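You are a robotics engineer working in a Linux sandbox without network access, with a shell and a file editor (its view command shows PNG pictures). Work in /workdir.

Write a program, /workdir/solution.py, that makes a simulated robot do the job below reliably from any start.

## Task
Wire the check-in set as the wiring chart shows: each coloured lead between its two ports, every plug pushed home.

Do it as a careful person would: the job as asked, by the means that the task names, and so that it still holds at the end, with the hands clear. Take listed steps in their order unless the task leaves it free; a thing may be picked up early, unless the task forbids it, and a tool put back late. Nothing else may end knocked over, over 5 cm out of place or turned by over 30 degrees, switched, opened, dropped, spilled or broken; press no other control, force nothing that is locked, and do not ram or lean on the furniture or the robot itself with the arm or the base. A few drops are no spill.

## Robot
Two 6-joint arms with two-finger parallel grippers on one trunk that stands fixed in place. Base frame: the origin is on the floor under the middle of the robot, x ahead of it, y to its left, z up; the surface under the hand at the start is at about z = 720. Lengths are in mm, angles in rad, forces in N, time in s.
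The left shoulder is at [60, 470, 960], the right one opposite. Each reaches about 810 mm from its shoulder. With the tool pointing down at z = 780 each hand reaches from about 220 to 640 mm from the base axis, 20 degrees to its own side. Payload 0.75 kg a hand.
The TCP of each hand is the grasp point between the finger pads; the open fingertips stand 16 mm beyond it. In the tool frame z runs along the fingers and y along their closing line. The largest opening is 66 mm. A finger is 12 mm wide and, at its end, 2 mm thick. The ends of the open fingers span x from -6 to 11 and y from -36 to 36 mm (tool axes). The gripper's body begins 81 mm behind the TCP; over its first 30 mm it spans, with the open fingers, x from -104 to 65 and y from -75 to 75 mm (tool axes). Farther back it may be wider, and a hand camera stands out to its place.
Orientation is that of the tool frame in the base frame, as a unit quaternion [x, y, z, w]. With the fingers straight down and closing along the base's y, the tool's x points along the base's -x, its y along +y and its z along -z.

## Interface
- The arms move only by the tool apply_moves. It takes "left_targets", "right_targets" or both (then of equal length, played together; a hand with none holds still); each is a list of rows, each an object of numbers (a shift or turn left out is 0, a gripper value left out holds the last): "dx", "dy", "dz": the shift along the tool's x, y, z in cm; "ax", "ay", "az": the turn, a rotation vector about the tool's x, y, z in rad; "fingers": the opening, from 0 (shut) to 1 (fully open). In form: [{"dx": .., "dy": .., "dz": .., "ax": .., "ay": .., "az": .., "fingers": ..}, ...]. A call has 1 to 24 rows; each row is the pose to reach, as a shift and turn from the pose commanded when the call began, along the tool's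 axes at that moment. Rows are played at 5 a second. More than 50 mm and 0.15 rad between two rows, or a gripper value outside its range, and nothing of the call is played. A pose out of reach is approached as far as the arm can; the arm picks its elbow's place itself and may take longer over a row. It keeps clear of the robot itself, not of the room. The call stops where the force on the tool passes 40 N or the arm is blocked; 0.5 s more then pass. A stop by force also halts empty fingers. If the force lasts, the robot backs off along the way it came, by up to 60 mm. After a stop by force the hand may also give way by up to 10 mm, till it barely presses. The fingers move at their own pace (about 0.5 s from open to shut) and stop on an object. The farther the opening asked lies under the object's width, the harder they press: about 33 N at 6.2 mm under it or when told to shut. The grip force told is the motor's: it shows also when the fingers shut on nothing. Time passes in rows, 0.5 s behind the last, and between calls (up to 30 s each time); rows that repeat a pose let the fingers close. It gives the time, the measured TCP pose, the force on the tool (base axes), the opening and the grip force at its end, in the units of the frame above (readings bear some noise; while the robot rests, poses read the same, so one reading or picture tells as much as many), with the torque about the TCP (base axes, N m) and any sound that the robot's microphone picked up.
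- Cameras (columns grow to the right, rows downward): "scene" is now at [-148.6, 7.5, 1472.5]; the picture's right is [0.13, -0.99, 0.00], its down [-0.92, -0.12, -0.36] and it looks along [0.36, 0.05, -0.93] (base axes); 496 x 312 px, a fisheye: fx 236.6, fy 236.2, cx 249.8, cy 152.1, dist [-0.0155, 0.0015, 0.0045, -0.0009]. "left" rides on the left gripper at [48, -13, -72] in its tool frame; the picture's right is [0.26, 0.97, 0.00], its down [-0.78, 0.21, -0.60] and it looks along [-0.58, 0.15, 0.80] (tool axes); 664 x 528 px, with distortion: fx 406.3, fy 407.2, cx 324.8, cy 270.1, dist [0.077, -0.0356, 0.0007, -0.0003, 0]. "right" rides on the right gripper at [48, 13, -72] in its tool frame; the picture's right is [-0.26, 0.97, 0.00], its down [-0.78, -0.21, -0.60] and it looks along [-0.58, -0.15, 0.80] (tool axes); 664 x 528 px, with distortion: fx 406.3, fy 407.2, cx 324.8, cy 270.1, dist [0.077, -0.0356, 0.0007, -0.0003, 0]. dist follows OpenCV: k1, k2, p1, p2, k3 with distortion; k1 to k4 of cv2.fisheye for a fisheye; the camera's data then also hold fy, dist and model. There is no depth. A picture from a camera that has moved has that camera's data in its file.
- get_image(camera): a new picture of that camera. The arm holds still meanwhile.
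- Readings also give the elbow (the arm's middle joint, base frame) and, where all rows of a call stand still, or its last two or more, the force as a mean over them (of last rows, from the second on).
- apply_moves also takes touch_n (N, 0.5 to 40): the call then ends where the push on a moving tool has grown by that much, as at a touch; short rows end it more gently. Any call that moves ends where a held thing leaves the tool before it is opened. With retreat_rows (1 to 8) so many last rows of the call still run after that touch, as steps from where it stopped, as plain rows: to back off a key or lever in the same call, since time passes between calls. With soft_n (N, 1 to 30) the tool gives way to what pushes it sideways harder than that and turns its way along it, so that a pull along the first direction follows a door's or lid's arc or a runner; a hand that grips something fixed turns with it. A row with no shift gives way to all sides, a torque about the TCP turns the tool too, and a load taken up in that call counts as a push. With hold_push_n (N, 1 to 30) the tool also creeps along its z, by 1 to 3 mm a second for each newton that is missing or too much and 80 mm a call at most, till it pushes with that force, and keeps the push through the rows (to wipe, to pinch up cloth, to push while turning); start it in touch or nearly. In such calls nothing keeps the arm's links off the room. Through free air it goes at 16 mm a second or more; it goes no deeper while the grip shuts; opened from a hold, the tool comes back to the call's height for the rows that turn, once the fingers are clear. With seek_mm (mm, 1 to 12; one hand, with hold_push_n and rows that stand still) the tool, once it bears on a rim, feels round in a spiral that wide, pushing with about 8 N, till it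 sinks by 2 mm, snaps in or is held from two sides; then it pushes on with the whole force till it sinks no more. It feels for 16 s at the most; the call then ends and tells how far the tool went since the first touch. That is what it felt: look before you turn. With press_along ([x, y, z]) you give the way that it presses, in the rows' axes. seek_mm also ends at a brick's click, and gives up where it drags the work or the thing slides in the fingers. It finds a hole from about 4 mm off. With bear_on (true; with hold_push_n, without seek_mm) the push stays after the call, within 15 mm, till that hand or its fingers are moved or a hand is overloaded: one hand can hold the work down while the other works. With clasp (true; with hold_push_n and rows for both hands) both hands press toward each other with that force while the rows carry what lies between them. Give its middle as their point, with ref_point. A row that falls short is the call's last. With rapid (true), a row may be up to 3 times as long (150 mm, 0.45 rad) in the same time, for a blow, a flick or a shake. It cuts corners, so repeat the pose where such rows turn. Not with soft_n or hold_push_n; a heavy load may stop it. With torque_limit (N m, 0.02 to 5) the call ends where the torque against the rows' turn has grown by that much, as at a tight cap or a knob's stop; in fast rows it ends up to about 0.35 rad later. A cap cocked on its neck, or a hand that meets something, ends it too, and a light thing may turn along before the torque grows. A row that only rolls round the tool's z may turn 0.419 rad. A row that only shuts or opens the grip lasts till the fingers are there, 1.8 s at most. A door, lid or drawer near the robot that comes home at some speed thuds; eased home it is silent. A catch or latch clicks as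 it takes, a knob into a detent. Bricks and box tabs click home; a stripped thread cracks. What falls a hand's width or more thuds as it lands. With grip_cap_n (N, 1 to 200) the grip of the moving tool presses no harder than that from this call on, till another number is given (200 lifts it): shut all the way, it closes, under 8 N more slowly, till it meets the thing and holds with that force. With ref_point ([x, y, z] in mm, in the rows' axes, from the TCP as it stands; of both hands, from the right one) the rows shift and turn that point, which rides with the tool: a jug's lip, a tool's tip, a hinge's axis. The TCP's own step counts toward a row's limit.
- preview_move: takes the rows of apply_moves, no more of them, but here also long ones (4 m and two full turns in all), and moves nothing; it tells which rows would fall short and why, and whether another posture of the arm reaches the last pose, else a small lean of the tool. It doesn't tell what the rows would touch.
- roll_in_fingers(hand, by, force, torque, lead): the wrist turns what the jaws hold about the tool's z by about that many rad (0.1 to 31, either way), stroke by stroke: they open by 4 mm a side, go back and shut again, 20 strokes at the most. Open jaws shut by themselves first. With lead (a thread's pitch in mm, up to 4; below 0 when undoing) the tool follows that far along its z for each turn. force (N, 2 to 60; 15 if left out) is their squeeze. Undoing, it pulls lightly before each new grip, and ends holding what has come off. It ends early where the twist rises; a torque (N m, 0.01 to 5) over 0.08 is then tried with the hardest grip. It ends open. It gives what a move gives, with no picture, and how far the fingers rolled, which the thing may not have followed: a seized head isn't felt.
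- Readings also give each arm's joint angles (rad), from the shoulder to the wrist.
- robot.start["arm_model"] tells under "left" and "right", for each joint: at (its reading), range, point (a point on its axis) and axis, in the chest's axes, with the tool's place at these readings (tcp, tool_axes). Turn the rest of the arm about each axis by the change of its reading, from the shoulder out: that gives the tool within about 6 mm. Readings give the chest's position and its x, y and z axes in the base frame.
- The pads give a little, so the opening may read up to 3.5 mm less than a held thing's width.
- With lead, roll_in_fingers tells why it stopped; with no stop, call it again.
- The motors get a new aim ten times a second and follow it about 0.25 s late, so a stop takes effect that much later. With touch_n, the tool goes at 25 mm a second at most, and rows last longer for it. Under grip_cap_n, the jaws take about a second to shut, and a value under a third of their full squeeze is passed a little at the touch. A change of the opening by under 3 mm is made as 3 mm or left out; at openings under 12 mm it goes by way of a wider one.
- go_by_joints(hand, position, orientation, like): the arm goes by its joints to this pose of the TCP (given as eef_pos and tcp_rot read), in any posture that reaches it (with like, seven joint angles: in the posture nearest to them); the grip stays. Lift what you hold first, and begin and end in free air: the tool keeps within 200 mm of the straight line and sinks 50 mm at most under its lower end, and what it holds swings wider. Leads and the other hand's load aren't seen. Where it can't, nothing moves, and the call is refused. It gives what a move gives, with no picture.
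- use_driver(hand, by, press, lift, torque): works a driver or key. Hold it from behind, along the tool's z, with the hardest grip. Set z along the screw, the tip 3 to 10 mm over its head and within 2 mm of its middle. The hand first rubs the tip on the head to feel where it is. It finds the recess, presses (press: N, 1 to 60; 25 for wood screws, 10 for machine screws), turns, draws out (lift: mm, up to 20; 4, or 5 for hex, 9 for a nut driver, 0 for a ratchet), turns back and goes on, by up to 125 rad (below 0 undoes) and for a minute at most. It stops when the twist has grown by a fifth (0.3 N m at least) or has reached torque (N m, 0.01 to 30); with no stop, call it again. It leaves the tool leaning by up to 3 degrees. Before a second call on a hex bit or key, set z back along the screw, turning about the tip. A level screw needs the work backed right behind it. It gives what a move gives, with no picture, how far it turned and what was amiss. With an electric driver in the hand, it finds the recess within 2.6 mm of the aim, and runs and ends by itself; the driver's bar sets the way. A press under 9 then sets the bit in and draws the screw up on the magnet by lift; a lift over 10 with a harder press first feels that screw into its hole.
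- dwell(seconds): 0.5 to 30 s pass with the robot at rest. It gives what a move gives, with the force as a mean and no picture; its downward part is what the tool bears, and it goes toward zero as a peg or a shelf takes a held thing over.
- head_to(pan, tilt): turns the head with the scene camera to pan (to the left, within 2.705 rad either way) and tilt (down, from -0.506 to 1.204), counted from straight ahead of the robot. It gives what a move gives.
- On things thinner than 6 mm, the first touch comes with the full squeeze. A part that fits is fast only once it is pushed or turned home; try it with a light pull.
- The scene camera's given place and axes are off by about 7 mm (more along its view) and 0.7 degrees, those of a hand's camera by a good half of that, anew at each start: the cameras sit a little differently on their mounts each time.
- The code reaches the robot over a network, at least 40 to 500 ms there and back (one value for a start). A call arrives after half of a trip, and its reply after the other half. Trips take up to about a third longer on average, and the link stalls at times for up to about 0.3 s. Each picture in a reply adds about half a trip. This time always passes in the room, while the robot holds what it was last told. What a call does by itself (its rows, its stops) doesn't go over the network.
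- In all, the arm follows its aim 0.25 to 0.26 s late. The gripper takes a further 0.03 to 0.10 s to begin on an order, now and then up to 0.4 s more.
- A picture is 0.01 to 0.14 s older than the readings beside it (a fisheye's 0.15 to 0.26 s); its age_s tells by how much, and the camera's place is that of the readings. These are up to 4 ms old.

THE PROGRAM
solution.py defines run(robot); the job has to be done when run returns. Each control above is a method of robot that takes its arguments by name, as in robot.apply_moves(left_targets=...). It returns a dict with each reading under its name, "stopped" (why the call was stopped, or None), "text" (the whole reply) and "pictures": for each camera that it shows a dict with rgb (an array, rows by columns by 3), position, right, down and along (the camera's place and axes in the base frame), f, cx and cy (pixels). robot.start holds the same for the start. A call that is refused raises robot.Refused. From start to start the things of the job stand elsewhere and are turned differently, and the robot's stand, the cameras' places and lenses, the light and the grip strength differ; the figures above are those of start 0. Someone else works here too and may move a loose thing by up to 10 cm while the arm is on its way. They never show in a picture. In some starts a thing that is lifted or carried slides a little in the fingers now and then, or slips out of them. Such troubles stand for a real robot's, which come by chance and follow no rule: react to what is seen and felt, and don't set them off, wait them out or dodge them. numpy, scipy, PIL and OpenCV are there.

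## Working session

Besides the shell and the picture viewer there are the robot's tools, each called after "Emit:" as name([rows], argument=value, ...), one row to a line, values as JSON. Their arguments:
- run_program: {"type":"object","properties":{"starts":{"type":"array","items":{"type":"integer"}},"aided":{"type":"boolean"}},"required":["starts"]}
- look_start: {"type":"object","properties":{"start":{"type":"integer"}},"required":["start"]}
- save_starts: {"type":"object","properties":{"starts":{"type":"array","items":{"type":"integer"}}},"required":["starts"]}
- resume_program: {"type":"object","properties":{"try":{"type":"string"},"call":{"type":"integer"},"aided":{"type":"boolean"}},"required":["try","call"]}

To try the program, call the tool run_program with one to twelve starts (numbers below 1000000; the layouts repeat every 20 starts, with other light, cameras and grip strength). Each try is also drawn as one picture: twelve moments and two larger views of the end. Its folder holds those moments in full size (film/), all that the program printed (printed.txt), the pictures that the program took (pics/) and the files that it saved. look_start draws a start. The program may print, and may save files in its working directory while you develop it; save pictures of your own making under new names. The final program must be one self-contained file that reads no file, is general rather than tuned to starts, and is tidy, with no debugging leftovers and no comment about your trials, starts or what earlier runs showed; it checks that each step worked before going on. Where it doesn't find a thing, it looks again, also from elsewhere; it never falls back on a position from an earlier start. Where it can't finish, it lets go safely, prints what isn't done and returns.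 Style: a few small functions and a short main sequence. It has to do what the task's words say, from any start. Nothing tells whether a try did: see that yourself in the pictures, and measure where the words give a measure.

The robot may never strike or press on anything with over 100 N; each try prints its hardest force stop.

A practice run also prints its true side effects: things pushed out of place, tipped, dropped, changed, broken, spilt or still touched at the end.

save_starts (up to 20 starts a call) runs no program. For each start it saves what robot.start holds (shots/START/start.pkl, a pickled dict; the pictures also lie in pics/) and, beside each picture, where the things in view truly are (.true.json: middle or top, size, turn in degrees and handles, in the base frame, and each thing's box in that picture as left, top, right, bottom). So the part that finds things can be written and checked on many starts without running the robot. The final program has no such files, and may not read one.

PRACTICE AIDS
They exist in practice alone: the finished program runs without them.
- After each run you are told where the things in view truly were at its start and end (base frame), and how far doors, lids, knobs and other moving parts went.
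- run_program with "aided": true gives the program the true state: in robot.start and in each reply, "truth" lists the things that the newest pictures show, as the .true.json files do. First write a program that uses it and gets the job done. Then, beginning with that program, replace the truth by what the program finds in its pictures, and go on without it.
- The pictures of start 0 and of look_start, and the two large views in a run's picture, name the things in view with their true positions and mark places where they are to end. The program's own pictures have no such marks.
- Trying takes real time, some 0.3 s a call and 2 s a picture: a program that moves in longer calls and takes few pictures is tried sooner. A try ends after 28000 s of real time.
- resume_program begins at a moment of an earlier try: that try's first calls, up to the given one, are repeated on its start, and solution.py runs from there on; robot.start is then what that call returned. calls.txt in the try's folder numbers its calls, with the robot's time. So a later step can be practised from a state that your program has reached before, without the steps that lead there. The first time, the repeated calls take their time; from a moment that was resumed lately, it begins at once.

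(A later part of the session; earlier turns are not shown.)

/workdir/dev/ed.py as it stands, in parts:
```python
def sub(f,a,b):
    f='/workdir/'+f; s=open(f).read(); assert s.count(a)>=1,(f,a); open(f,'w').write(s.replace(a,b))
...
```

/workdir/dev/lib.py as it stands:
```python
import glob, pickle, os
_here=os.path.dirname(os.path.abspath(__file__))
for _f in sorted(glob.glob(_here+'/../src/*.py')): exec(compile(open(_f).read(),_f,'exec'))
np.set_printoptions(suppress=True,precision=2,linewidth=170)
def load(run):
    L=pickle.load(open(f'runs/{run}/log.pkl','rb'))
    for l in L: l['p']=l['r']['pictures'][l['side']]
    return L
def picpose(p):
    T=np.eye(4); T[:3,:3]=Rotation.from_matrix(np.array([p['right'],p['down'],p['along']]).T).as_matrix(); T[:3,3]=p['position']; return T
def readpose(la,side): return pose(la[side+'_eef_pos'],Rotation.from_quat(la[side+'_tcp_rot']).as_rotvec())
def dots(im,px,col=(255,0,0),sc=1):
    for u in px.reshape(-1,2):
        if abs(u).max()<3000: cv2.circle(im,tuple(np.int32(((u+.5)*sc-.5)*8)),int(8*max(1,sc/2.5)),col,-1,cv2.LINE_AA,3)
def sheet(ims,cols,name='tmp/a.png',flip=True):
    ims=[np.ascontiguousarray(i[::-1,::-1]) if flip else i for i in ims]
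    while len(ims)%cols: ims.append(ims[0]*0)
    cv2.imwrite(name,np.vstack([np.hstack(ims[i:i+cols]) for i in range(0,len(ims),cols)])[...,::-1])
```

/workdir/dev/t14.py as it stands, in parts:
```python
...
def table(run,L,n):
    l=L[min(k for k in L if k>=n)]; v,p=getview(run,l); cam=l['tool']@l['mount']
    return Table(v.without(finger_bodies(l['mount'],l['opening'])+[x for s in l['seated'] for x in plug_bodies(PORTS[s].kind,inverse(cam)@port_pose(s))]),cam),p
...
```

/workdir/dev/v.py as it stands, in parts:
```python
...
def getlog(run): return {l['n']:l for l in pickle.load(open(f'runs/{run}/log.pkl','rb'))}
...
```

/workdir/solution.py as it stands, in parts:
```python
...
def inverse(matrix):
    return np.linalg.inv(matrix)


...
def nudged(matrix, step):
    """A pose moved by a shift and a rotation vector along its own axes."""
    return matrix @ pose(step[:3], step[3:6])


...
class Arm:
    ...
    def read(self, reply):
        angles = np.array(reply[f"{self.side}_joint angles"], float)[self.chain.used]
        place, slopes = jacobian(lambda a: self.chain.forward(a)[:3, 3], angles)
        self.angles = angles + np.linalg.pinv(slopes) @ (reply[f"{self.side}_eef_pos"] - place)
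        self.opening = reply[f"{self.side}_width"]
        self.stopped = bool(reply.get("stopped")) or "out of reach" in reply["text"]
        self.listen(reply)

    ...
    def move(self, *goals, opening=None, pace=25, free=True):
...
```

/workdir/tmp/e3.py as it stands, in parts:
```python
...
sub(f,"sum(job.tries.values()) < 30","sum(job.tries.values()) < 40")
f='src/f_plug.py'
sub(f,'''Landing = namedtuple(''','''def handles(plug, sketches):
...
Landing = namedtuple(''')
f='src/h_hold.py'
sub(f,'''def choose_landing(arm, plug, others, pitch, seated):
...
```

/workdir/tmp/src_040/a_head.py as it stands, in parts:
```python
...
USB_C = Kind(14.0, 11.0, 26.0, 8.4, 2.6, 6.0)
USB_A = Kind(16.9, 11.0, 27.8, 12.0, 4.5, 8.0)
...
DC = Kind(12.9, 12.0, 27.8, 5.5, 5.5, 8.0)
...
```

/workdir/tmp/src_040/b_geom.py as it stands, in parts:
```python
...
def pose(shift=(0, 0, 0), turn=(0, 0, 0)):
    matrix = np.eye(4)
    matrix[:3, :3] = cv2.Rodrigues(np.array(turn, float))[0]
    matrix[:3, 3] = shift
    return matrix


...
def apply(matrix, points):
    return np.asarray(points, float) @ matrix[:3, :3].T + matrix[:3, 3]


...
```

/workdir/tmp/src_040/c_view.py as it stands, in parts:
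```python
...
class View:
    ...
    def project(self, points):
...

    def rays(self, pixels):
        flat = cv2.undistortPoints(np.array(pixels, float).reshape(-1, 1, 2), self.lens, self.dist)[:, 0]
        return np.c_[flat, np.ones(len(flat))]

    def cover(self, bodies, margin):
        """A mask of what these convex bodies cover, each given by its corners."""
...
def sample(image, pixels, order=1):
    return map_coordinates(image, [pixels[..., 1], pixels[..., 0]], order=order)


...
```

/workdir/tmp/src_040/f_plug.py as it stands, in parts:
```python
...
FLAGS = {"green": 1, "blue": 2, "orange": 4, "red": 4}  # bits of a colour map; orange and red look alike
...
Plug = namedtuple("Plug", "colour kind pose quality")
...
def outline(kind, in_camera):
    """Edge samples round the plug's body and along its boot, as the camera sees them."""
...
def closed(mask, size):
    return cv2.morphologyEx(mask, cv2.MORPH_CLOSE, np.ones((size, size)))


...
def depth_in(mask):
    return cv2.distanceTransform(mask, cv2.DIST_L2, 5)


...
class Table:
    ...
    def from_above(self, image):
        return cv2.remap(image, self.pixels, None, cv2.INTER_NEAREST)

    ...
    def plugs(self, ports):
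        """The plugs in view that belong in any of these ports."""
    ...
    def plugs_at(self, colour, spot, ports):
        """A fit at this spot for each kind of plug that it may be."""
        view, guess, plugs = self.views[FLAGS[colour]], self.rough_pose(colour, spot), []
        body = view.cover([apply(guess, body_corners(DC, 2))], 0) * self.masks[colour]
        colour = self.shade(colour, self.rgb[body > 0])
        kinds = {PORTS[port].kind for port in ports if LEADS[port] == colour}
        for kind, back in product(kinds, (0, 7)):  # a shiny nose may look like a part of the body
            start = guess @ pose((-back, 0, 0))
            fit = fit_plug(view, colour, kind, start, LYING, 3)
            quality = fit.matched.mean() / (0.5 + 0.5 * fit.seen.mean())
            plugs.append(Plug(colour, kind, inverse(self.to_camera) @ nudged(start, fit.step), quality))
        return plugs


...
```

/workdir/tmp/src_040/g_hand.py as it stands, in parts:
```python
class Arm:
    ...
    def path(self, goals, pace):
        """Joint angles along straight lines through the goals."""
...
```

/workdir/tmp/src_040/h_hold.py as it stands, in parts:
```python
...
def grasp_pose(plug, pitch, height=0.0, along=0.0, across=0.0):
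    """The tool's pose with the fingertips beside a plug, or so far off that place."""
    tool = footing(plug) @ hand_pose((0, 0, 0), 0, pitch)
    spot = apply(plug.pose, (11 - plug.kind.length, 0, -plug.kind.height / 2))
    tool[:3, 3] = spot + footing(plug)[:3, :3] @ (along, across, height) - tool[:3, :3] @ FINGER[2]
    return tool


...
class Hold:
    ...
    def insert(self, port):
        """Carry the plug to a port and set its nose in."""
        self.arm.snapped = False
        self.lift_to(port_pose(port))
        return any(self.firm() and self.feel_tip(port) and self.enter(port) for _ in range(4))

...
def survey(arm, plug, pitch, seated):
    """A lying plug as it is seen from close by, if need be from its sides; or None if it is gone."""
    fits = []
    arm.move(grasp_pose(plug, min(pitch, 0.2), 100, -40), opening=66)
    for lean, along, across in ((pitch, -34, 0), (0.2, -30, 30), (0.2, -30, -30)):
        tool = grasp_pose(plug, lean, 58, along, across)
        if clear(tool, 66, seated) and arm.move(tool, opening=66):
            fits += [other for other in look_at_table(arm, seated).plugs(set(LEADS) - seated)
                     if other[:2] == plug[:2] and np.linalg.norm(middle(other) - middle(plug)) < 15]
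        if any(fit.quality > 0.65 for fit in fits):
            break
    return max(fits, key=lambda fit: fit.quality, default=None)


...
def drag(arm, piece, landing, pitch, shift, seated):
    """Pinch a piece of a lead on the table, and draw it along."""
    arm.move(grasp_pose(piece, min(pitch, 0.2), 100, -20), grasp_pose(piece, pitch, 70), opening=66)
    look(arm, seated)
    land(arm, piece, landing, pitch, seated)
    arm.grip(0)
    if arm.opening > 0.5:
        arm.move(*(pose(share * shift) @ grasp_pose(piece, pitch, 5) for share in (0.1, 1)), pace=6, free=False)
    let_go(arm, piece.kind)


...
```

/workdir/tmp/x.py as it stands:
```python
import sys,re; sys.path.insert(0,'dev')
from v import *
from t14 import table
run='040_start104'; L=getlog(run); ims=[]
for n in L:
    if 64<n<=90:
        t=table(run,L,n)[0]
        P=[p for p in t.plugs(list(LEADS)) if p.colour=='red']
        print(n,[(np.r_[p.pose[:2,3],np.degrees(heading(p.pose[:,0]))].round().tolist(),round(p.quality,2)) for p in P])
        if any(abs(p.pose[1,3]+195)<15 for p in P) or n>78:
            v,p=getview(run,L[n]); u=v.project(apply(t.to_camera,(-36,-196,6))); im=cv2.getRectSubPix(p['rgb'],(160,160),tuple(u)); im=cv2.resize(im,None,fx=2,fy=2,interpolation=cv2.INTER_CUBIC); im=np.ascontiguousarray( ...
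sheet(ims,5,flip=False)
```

View /workdir/tmp/a.png

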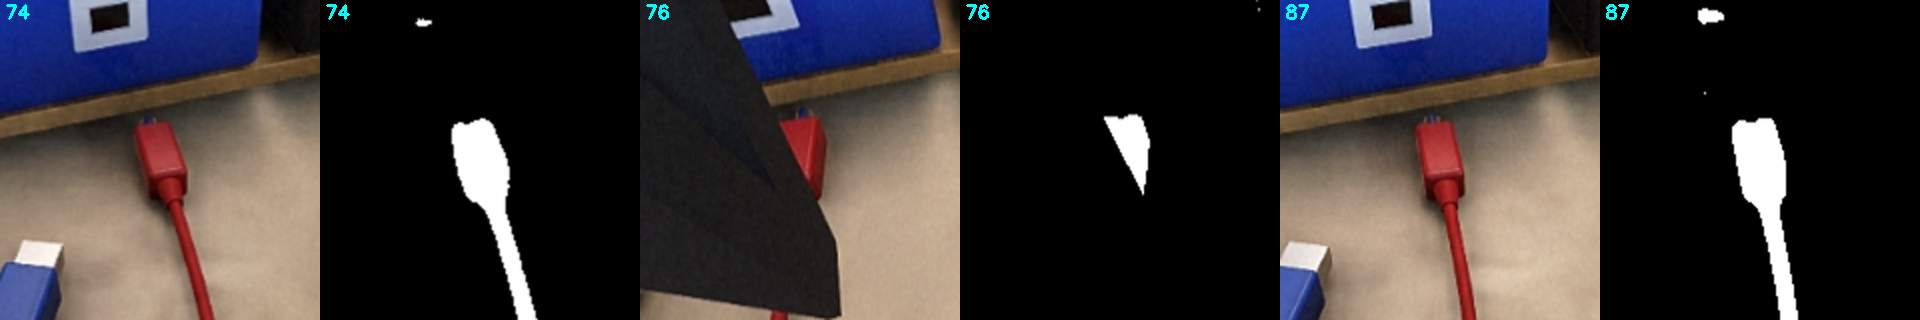

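```bash
cd /workdir && cat dev/log.py; ls dev; cat > tmp/y.py <<'E'
import sys,re; sys.path.insert(0,'dev')
from v import *
from t14 import table
run='040_start104'; L=getlog(run)
t,p=table(run,L,74)
self=t; colour='orange'
mask=t.masks[colour]
thick = depth_in(closed(self.from_above(mask), 9) * closed(np.sign(self.from_above(self.leads)), 3))
for _ in range(3):
  _, radius, _, (column, row) = cv2.minMaxLoc(thick); cv2.circle(thick, (column, row), 16, 0, -1)
  spot=t.GRID[row,column]; print(spot,radius)
  for kind in (USB_A,USB_C,DC):
    view=self.views[FLAGS[colour]]
    scale = view.scale(apply(self.to_camera, spot))
    grid = scale * np.mgrid[-8:9, -8:9].reshape(2, -1).T[:, None]
    axis = [(x, 0, 0) for gap in (15, 18, 21) for x in (-kind.length - gap, gap)]
    S=[]
    for yaw in np.arange(-12, 12) * np.pi / 12:
            guess = self.to_camera @ pose((*spot[:2], kind.height / 2), (0, 0, yaw)) @ pose((kind.length / 2, 0, 0))
            pixels, normals = view.normals(apply(guess, outline(kind, guess)))
            inside, outside = (pixels + grid + way * scale * normals for way in (2.2, -2.0))
            shown = sample(view.clear, inside, 0) * sample(view.clear, outside, 0)
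            score = np.where(shown, sample(mask, inside, 0) > sample(mask, outside, 0), 0.4).mean(axis=1)
            score += sample(mask, view.project(apply(guess, axis)) + grid, 0) @ np.tile((0.04, -0.04), 3)
            S.append(score.max())
    print(kind.width,np.array(S))
E
python3 tmp/y.py
```

```text
import faulthandler, resource, pickle, traceback, time as _time
np.set_printoptions(suppress=True,precision=1,linewidth=200)
LOG=[]; CALLS=[]; TXT=open('log.txt','w'); ST=dict(k=-1,n=0,truth=None,t=0)
NAMES={USB_C:'C',USB_A:'A',LAN:'LAN',DC:'DC'}
def say(*a): print(f"[{ST['n']}]",*a,file=TXT,flush=True)
def deg(M):
    v=vector(M); return np.r_[v[:3],np.degrees(v[3:])]
class Spy:
    def __init__(s,r): s.r=r; s.start=r.start
    def __getattr__(s,k):
        f=getattr(s.r,k)
        if k=='Refused': return f
        def g(**kw):
            faulthandler.cancel_dump_traceback_later(); out=f(**kw); faulthandler.dump_traceback_later(45,repeat=True,file=TXT); ST['n']+=1; ST['k']+=k=='get_image'; ST['t']=out.get('time_s',ST['t'])
            ST['force']=[out.get(s+'_contact_force') for s in ('left','right')]
            if out.get('truth'): ST['truth']=out['truth']
            ex=[l for l in out['text'].split('\n') if not l.startswith(('left_','right_','chest','head','time','left joints','right joints','stops so far'))] if k!='get_image' or out['text']!='taken' else []
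            if ex: say('   REPLY',' | '.join(ex)[:330])
            return out
        return g
def wrap(owner,name,after):
    f=owner[name] if isinstance(owner,dict) else getattr(owner,name)
    def g(*a,**k):
        n=ST['n']; r=f(*a,**k); after(r,n,*a,**k); return r
    if isinstance(owner,dict): owner[name]=g
    else: setattr(owner,name,g)
G=globals()
def a_play(r,n,arm,aims,opening=None,**o):
    CALLS.append(dict(n=ST['n'],side=arm.side,aims=np.array(aims),q=arm.angles.copy(),lag=arm.lag.copy(),force=ST.get("force"),tool=arm.tool,stopped=arm.stopped))
wrap(Arm,'play',a_play)
def a_update(r,n,tr,view,angles): ST['m']=r
wrap(Tracker,'update',a_update)
def a_look(r,n,arm,seated,held=()):
    LOG.append(dict(n=ST['n'],k=ST['k'],side=arm.side,tool=arm.tool,mount=arm.tracker.mount,opening=arm.opening,seated=set(seated),truth=ST['truth'],m=ST['m'],angles=arm.angles,aim=arm.aim,force=ST.get("force"),state=arm.tracker.state,fits=[]))
wrap(G,'look',a_look)
def a_fit(r,n,view,colour,kind,c,spread,reach):
    ST['fit']=(int(r.matched.sum()),int(r.seen.sum()))
    if spread is not LYING: LOG[-1]['fits'].append((colour,tuple(kind),nudged(c,r.step),ST['fit']))
wrap(G,'fit_plug',a_fit)
def a_check(r,n,h,slack=1):
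    arm=h.arm; v=deg(h.pose@pose((h.kind.nose_length,0,0))); p=min(PORTS.values(),key=lambda p:abs(p.y-v[1])); v[1]-=p.y; v[2]-=PORT_Z
    LOG[-1]['held']=h.in_tool
    say('  nose',v,'in',deg(hand_pose((0,0,0),0,ST['pitch'])@h.in_tool),ST['fit'],len(LOG[-1]['fits']),'m',ST['m'],r,h.firm(),'w',arm.opening,truth_x(h))
wrap(Hold,'check',a_check)
def truth_x(h):
    T=[t for t in ST['truth'] or [] if t['name']==h.colour+' plug']
    if not T: return ''
    b=h.arm.tracker.base(h.arm.tracker.state); o=np.array([481 if b[0,3]<506 else 531,-50 if b[1,3]>-75 else -100,720])
    c=apply(h.pose,[(h.kind.nose_length-h.kind.length-10)/2,0,0]); t=min(T,key=lambda t:np.linalg.norm(t['centre']-o-c))
    return f"truth {t['centre']-o} est {c} tilt {t['tilt']}"
def a_feel(r,n,h,port):
    d=h.arm.tool[:3,:3]@(h.tip-apply(h.in_tool,(h.kind.nose_length,0,0))); say('FELT',port,r,d); ST['pushes'].append(f"f{d[0]:.1f}" if r else 'nofeel')
wrap(Hold,'feel_tip',a_feel)
def a_enter(r,n,h,port):
    say('ENTER',port,r); ST['pushes'].append(f"in@{ST.get('F')}" if r else f"NOIN@{ST.get('F')}")
wrap(Hold,'enter',a_enter)
def a_push(r,n,h):
    e=ST['e']; say('PUSHED',h.arm.snapped); ST['pushes'].append(f"{'ok' if h.arm.snapped else 'NO'}@{ST.get('F0') if h.arm.snapped else ''}-{ST.get('F')}{'s'*sum(bool(c['stopped']) for c in CALLS if c['n']>n)}/{e[0]-h.kind.nose_length:.1f},{e[2]:.1f}")
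wrap(Hold,'push_home',a_push)
def peek(s):
    if not ST['truth']: return ''
    s.arm.robot.get_image(camera=s.arm.side); b=s.arm.tracker.base(s.arm.tracker.state); o=np.array([481 if b[0,3]<506 else 531,-50 if b[1,3]>-75 else -100,720])
    T=[t for t in ST['truth'] if t['name'].endswith('plug') and np.linalg.norm(t['centre']-o-s.mouth-(-18,0,0))<16]
    return 'TRUE '+' '.join(f"{t['centre']-o-s.mouth} tilt {t['tilt']} turn {t.get('yaw')}" for t in T)
def a_adv(r,n,s,depth):
    e=s.place; ST['F']=0; CALLS[-1].update(e=e,depth=depth,drift=s.drift.copy())
    if depth>-5: say('   creep',round(depth,1),e,s.drift[1:])
wrap(Slide,'advance',a_adv)
def a_press(r,n,s,force,down,rock=(0,0)):
    e=ST['e']=s.place; ST['F']=force; ST['F0']=ST['F0'] if s.arm.snapped and ST.get('sn') else force; ST['sn']=s.arm.snapped; CALLS[-1].update(e=e,F=force,down=down,drift=s.drift.copy(),mouth=s.mouth); say('   press',force,rock,peek(s),e,np.degrees(Rotation.from_matrix(s.arm.tool[:3,:3]@s.turn.T).as_rotvec()),s.arm.opening)
wrap(Slide,'press',a_press)
def a_meas(r,n,arm,port,seated,slack):
    v=deg(inverse(port_pose(port))@r.pose) if r else None; say('MEASURE',port,v,r and round(r.quality,2)); ST['pushes'].append((f"x{v[0]:.1f}" if r else 'xNONE')+'+'*((ST['n']-n-1)//2))
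wrap(G,'look_at_port',a_meas)
wrap(G,'take_in_port',lambda r,n,*a:(say('RETAKE',r is not None),ST['pushes'].append('retake' if r else 'noretake')))
wrap(Hold,'put_down',lambda r,n,h,spot: (say('PUT',deg(spot)[[0,1,5]]),ST['pushes'].append('put')))
def a_search(r,n,job):
    say('OVER',[a[0]+b[0] for a,b in job.over]); say('SEARCH from',n,[(p.colour[0]+NAMES[p.kind],deg(p.pose)[[0,1,5]].round().astype(int).tolist(),round(float(p.quality),2)) for p in job.loose.values()])
    if len(job.loose)<len(job.open_ports()): ST['pushes'].append(f'missing{len(job.open_ports())-len(job.loose)}')
wrap(Job,'search',a_search)
_steps=Job.steps
def steps(job,port):
    r=list(_steps(job,port)); say('  STEP',port,[(round(s.cost),s.direct) for s in r]); return r
Job.steps=steps
def a_others(r,n,job,plug): ST['others']=r; LOG[-1].update(others=r,plug=tuple(plug[:1])+(tuple(plug.kind),plug.pose))
wrap(Job,'others',a_others)
def a_draw(r,n,job,plug,port,others):
    ST['what']=f"[{n}] DRAW {plug.colour[0]}{NAMES[plug.kind]} {deg(plug.pose)[[0,1,5]].round().astype(int).tolist()}"; say(ST['what'])
wrap(Job,'draw_out',a_draw)
wrap(G,'drag',lambda r,n,arm,piece,ld,pitch,shift,seated: ST['pushes'].append(f"drag {arm.side[0]}{pitch} {deg(piece.pose)[[0,1,5]].round().astype(int).tolist()} by {shift[:2]} L({ld[1]},{ld[2]:.0f},{ld[3]:.0f})r{room(piece,ST['others'],ld):.0f} w{ST.get('w')}"))
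def a_grip(r,n,arm,opening):
    if opening==0: ST['w']=arm.opening
wrap(Arm,'grip',a_grip)
wrap(G,'refit',lambda r,n,arm,plug,seated,spread: say('  refit',ST['fit'],deg(inverse(plug.pose)@r.pose),'tips',apply(inverse(footing(r))@arm.tool,FINGER[2])))
def a_rev(r,n,job,ports,slack):
    if ports is LEADS or ports is job.seated: print('review' if ports is LEADS else 'POPPED',*ST['pushes'][ST['shown']:],flush=True); ST['shown']=len(ST['pushes'])
wrap(Job,'review_all',a_rev)
_pick=pick_up
def pick_up(arm,plug,ld,pitch,seated):
    LOG[-1].update(landing=tuple(ld)); rm=room(plug,ST['others'],ld); say('LAND',ld,rm)
    if ld[:3]!=(0,0,0) or rm<ROOMY: ST['pushes'].append(f"L({ld[0]:.0f},{ld[1]},{ld[2]:.0f},{ld[3]:.0f})r{rm:.0f}")
    ST['pitch']=pitch; ST['what']=f"[{ST['n']}] {arm.side[0]}{np.degrees(pitch):.0f} {plug.colour[0]}{NAMES[plug.kind]} {deg(plug.pose)[[0,1,5]].round().astype(int).tolist()}"
    say('PICK',ST['what']); r=_pick(arm,plug,ld,pitch,seated); say('PICKED',r is not None,arm.opening,ST['fit'])
    if r is None: ST['pushes'].append('nopick')
    return r
_adv=Job.advance
def advance(job):
    ST['pushes']=[]; ST['what']='-'; s=set(job.seated); _adv(job); ST['shown']=len(ST['pushes']); print(ST['what'],*ST['pushes'],*(job.seated-s)); say('DONE',ST['what'],*ST['pushes'],*(job.seated-s))
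Job.advance=advance
wrap(Arm,'calibrate',lambda r,n,arm: say('CAL',arm.side,round(arm.agreement,2),deg(inverse(arm.given)@arm.tracker.mount)))
wrap(Tracker,'acquire',lambda r,n,tr,v,a: say('ACQ',r,tr.state[:3]))
_run=run
def run(robot):
    try: _run(Spy(robot))
    except Exception: traceback.print_exc(file=TXT); print(traceback.format_exc()[-600:])
    finally:
        print('calls',ST['n'],'t',ST['t'],'cpu',round(_time.process_time()),'MB',resource.getrusage(0).ru_maxrss//1024); faulthandler.cancel_dump_traceback_later(); pickle.dump(LOG,open('log.pkl','wb')); pickle.dump(CALLS,open('calls.pkl','wb')); TXT.close()
ba0.py
ba1.py
ba2.py
ba3.py
ba4.py
base0.py
build.py
col.py
col2.py
common.py
crop.py
det0.py
e1.py
e2.py
e3.py
e4.py
e5.py
e6.py
e7.py
ed.py
err.py
fing.py
fing2.py
fing3.py
fk.py
geo.py
hys.py
ins.py
kin0.py
kp.py
kp2.py
lib.py
log.py
mont.py
mont2.py
mont3.py
mosaic.py
plan.py
push.py
rect.py
replay.py
res.sh
resume.py
rig.py
show.py
t1.py
t10.py
t11.py
t12.py
t13.py
t14.py
t15.py
t16.py
t17.py
t18.py
t19.py
t2.py
t20.py
t21.py
t22.py
t23.py
t24.py
t25.py
t26.py
t27.py
t28.py
t29.py
t3.py
t30.py
t31.py
t32.py
t33.py
t34.py
t35.py
t36.py
t37.py
t38.py
t39.py
t4.py
t5.py
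t6.py
t7.py
t8.py
t9.py
top.py
top0.py
tr.py
tru.py
v.py
vcalls.py
vlog.py
vm.py
vv.py
x1.py
[-122.  -39.    6.] 12.384498596191406
16.9 [0.59 0.44 0.36 0.32 0.36 0.44 0.45 0.42 0.47 0.6  1.12 0.78 0.52 0.42 0.31 0.37 0.42 0.39 0.4  0.41 0.51 0.59 0.67 0.72]
14.0 [0.56 0.42 0.33 0.3  0.35 0.36 0.41 0.43 0.51 0.51 1.01 0.67 0.57 0.4  0.36 0.31 0.38 0.38 0.33 0.45 0.48 0.56 0.5  0.51]
12.9 [0.49 0.37 0.31 0.27 0.33 0.34 0.38 0.4  0.46 0.52 1.01 0.7  0.5  0.36 0.33 0.26 0.33 0.38 0.3  0.37 0.48 0.52 0.51 0.53]
[ -39. -196.    6.] 9.0
16.9 [0.74 0.52 0.36 0.3  0.33 0.36 0.35 0.33 0.34 0.35 0.44 0.76 0.88 0.46 0.38 0.32 0.33 0.34 0.38 0.33 0.36 0.37 0.47 0.73]
14.0 [0.79 0.54 0.38 0.36 0.3  0.33 0.34 0.34 0.34 0.4  0.48 0.75 0.97 0.5  0.41 0.36 0.32 0.34 0.34 0.33 0.31 0.42 0.51 0.75]
12.9 [0.84 0.5  0.42 0.34 0.31 0.32 0.33 0.32 0.34 0.37 0.48 0.69 0.96 0.52 0.43 0.35 0.33 0.32 0.36 0.37 0.32 0.43 0.53 0.67]
[ -23. -198.    6.] 8.0
16.9 [0.79 0.46 0.35 0.27 0.27 0.31 0.36 0.33 0.36 0.37 0.46 0.8  0.86 0.46 0.37 0.34 0.32 0.34 0.36 0.34 0.3  0.33 0.44 0.72]
14.0 [0.72 0.51 0.37 0.29 0.31 0.32 0.34 0.33 0.35 0.43 0.45 0.77 0.91 0.54 0.44 0.35 0.33 0.34 0.34 0.31 0.34 0.32 0.43 0.58]
12.9 [0.73 0.48 0.32 0.29 0.28 0.31 0.34 0.32 0.36 0.39 0.46 0.64 0.95 0.48 0.44 0.36 0.33 0.32 0.34 0.35 0.31 0.34 0.42 0.55]
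```

```bash
cd /workdir && cat dev/ed.py && grep -n "rays" src/* ; python3 - <<'E'
import sys; sys.path.insert(0,'dev')
from ed import *
sub('src/f_plug.py','''            quality = fit.matched.mean() / (0.5 + 0.5 * fit.seen.mean())
            plugs.append(Plug(colour, kind, inverse(self.to_camera) @ nudged(start, fit.step), quality))
''','''            placed = inverse(self.to_camera) @ nudged(start, fit.step)
            doubt = 0.2 * (placed[0, 0] < -0.3)  # the outline fits both ways round, and a cord draws its plug forward
            plugs.append(Plug(colour, kind, placed, fit.matched.mean() / (0.5 + 0.5 * fit.seen.mean()) - doubt))
''')
sub('src/f_plug.py','# the outline fits both ways round, and a cord draws its plug forward','# an outline fits both ways round, but few plugs face the robot')
sub('src/h_hold.py','grasp_pose(plug, min(pitch, 0.2), 100, -40)','grasp_pose(plug, min(pitch, 0.2), 100, -40 * plug.pose[0, 0])')
sub('src/h_hold.py','''    arm.move(grasp_pose(piece, min(pitch, 0.2), 100, -20), grasp_pose(piece, pitch, 70), opening=66)
''','''    above = grasp_pose(piece, min(pitch, 0.2), 100, -20 * piece.pose[0, 0])
    arm.move(above, grasp_pose(piece, pitch, 70), opening=66)
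''')
sub('src/c_view.py','''    def rays(self, pixels):
        flat = cv2.undistortPoints(np.array(pixels, float).reshape(-1, 1, 2), self.lens, self.dist)[:, 0]
        return np.c_[flat, np.ones(len(flat))]

''','')
E
python3 tmp/x.py; python3 dev/build.py; python3 -m pyflakes solution.py; python3 -m pycodestyle --max-line-length=120 solution.py | head -40; awk 'length>120{print FNR": "length}' solution.py
```

```text
def sub(f,a,b):
    f='/workdir/'+f; s=open(f).read(); assert s.count(a)>=1,(f,a); open(f,'w').write(s.replace(a,b))
def cut(f,a,b,new):
    f='/workdir/'+f; s=open(f).read(); i=s.index(a); j=s.index(b,i) if b else len(s); open(f,'w').write(s[:i]+new+s[j:])
src/c_view.py:24:    def rays(self, pixels):
65 []
67 []
69 []
72 []
74 [([-22.0, -198.0, -6.0], np.float64(0.78))]
76 [([-33.0, -329.0, -5.0], np.float64(0.96)), ([-22.0, -197.0, -5.0], np.float64(0.62))]
78 [([-33.0, -328.0, -5.0], np.float64(0.96))]
83 [([-35.0, -326.0, -5.0], np.float64(0.62))]
85 [([-33.0, -329.0, -5.0], np.float64(0.74))]
87 [([-22.0, -198.0, -5.0], np.float64(0.94))]
89 []
1539 lines
403: 122
631: 125
674: 124
676: 131
759: 121
832: 123
876: 133
889: 123
1033: 126
1180: 125
1476: 128
1478: 123
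python3.13: No module named pyflakes
python3.13: No module named pycodestyle
```

```bash
cd /workdir && awk 'length>120{print FNR": "$0}' solution.py; python3 - <<'E'
import ast,re,collections
s=open('solution.py').read(); t=ast.parse(s)
words=collections.Counter(re.findall(r'[A-Za-z_]\w*',s))
for n in ast.walk(t):
    if isinstance(n,(ast.FunctionDef,ast.ClassDef)) and words[n.name]<2: print('unused',n.name)
    if isinstance(n,ast.Name) and isinstance(n.ctx,ast.Store) and words[n.id]<2: print('unused var',n.id)
    if isinstance(n,ast.Attribute) and isinstance(n.ctx,ast.Store) and words[n.attr]<2: print('unused attr',n.attr)
    if isinstance(n,ast.alias) and words[(n.asname or n.name).split('.')[0]]<2: print('unused import',n.name)
    if isinstance(n,ast.FunctionDef):
        names={m.id for m in ast.walk(n) if isinstance(m,ast.Name) and isinstance(m.ctx,ast.Load)}
        for a in n.args.args:
            if a.arg not in names and a.arg!='self': print('unused arg',n.name,a.arg)
        for m in ast.walk(n):
            if isinstance(m,ast.Name) and isinstance(m.ctx,ast.Store) and m.id not in names and m.id!='_': print('unused local',n.name,m.id)
        if n.end_lineno-n.lineno>24: print('long',n.name,n.end_lineno-n.lineno)
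print([s[:m.start()].count('\n') for m in re.finditer(r'\n\n\n\n',s)])
L=s.split('\n')
print([i+1 for i,l in enumerate(L) if l.startswith('# ---') and (L[i-1] or L[i-2])])
E
```

```text
403:                     miss, rate = jacobian(lambda x: (view.project(apply(place(x), plate)) - corners[order]).ravel(), step)
631:         if all(np.linalg.norm(middle(plug) - middle(other)) > (24 if other.colour == plug.colour else 12) for other in kept):
674:     """Pieces by which a plug can be drawn along, each with its drawback: its front end, and its cord where that is seen."""
676:         yield plug._replace(kind=CORD._replace(width=plug.kind.width), pose=footing(plug) @ pose((ahead, 0, CORD.height / 2))), 1.5
759:             count = int(max(*np.linalg.norm(step.reshape(2, 3), axis=1) / limit, abs(aim - queue[-1]).max() / swing)) + 1
832:         return all((low < angles) & (angles < high)) and abs(vector(inverse(tool) @ self.tracker.tool(angles))).max() < 0.5
876:             start = start + step_for_shift(view, lambda step: place(start + step), edges[:, 0], shift, np.diag([99, 99, 0, 0, 0, 0]))
889: FRONTS = np.array([(2, y, z, 4) for y in range(-370, 371, 6) for z in (8, 22, 36, 50, 64)])  # balls over the boxes' fronts
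1033:             fits.append(fit_plug(view, self.colour, self.kind, in_camera, IN_HAND * [spread, 1, spread, 1, spread, 1], reach))
1180:     ranked = sorted((drawback - room(plug, others, landing), drawback, landing) for landing, drawback in landings(plug.kind))
1476:         for (_, piece, landing), pitch, arm in product(sorted(options, key=lambda entry: entry[0]), (0.5, 0.3, 0.1), self.arms):
1478:             if can_land(arm, piece, landing, pitch, self.seated) and min(arm.ease(tool), arm.ease(pose(shift) @ tool)) > 0:
long fit_edges 25
unused run
unused local acquire slopes
long acquire 34
[89, 878]
[50, 98]
```

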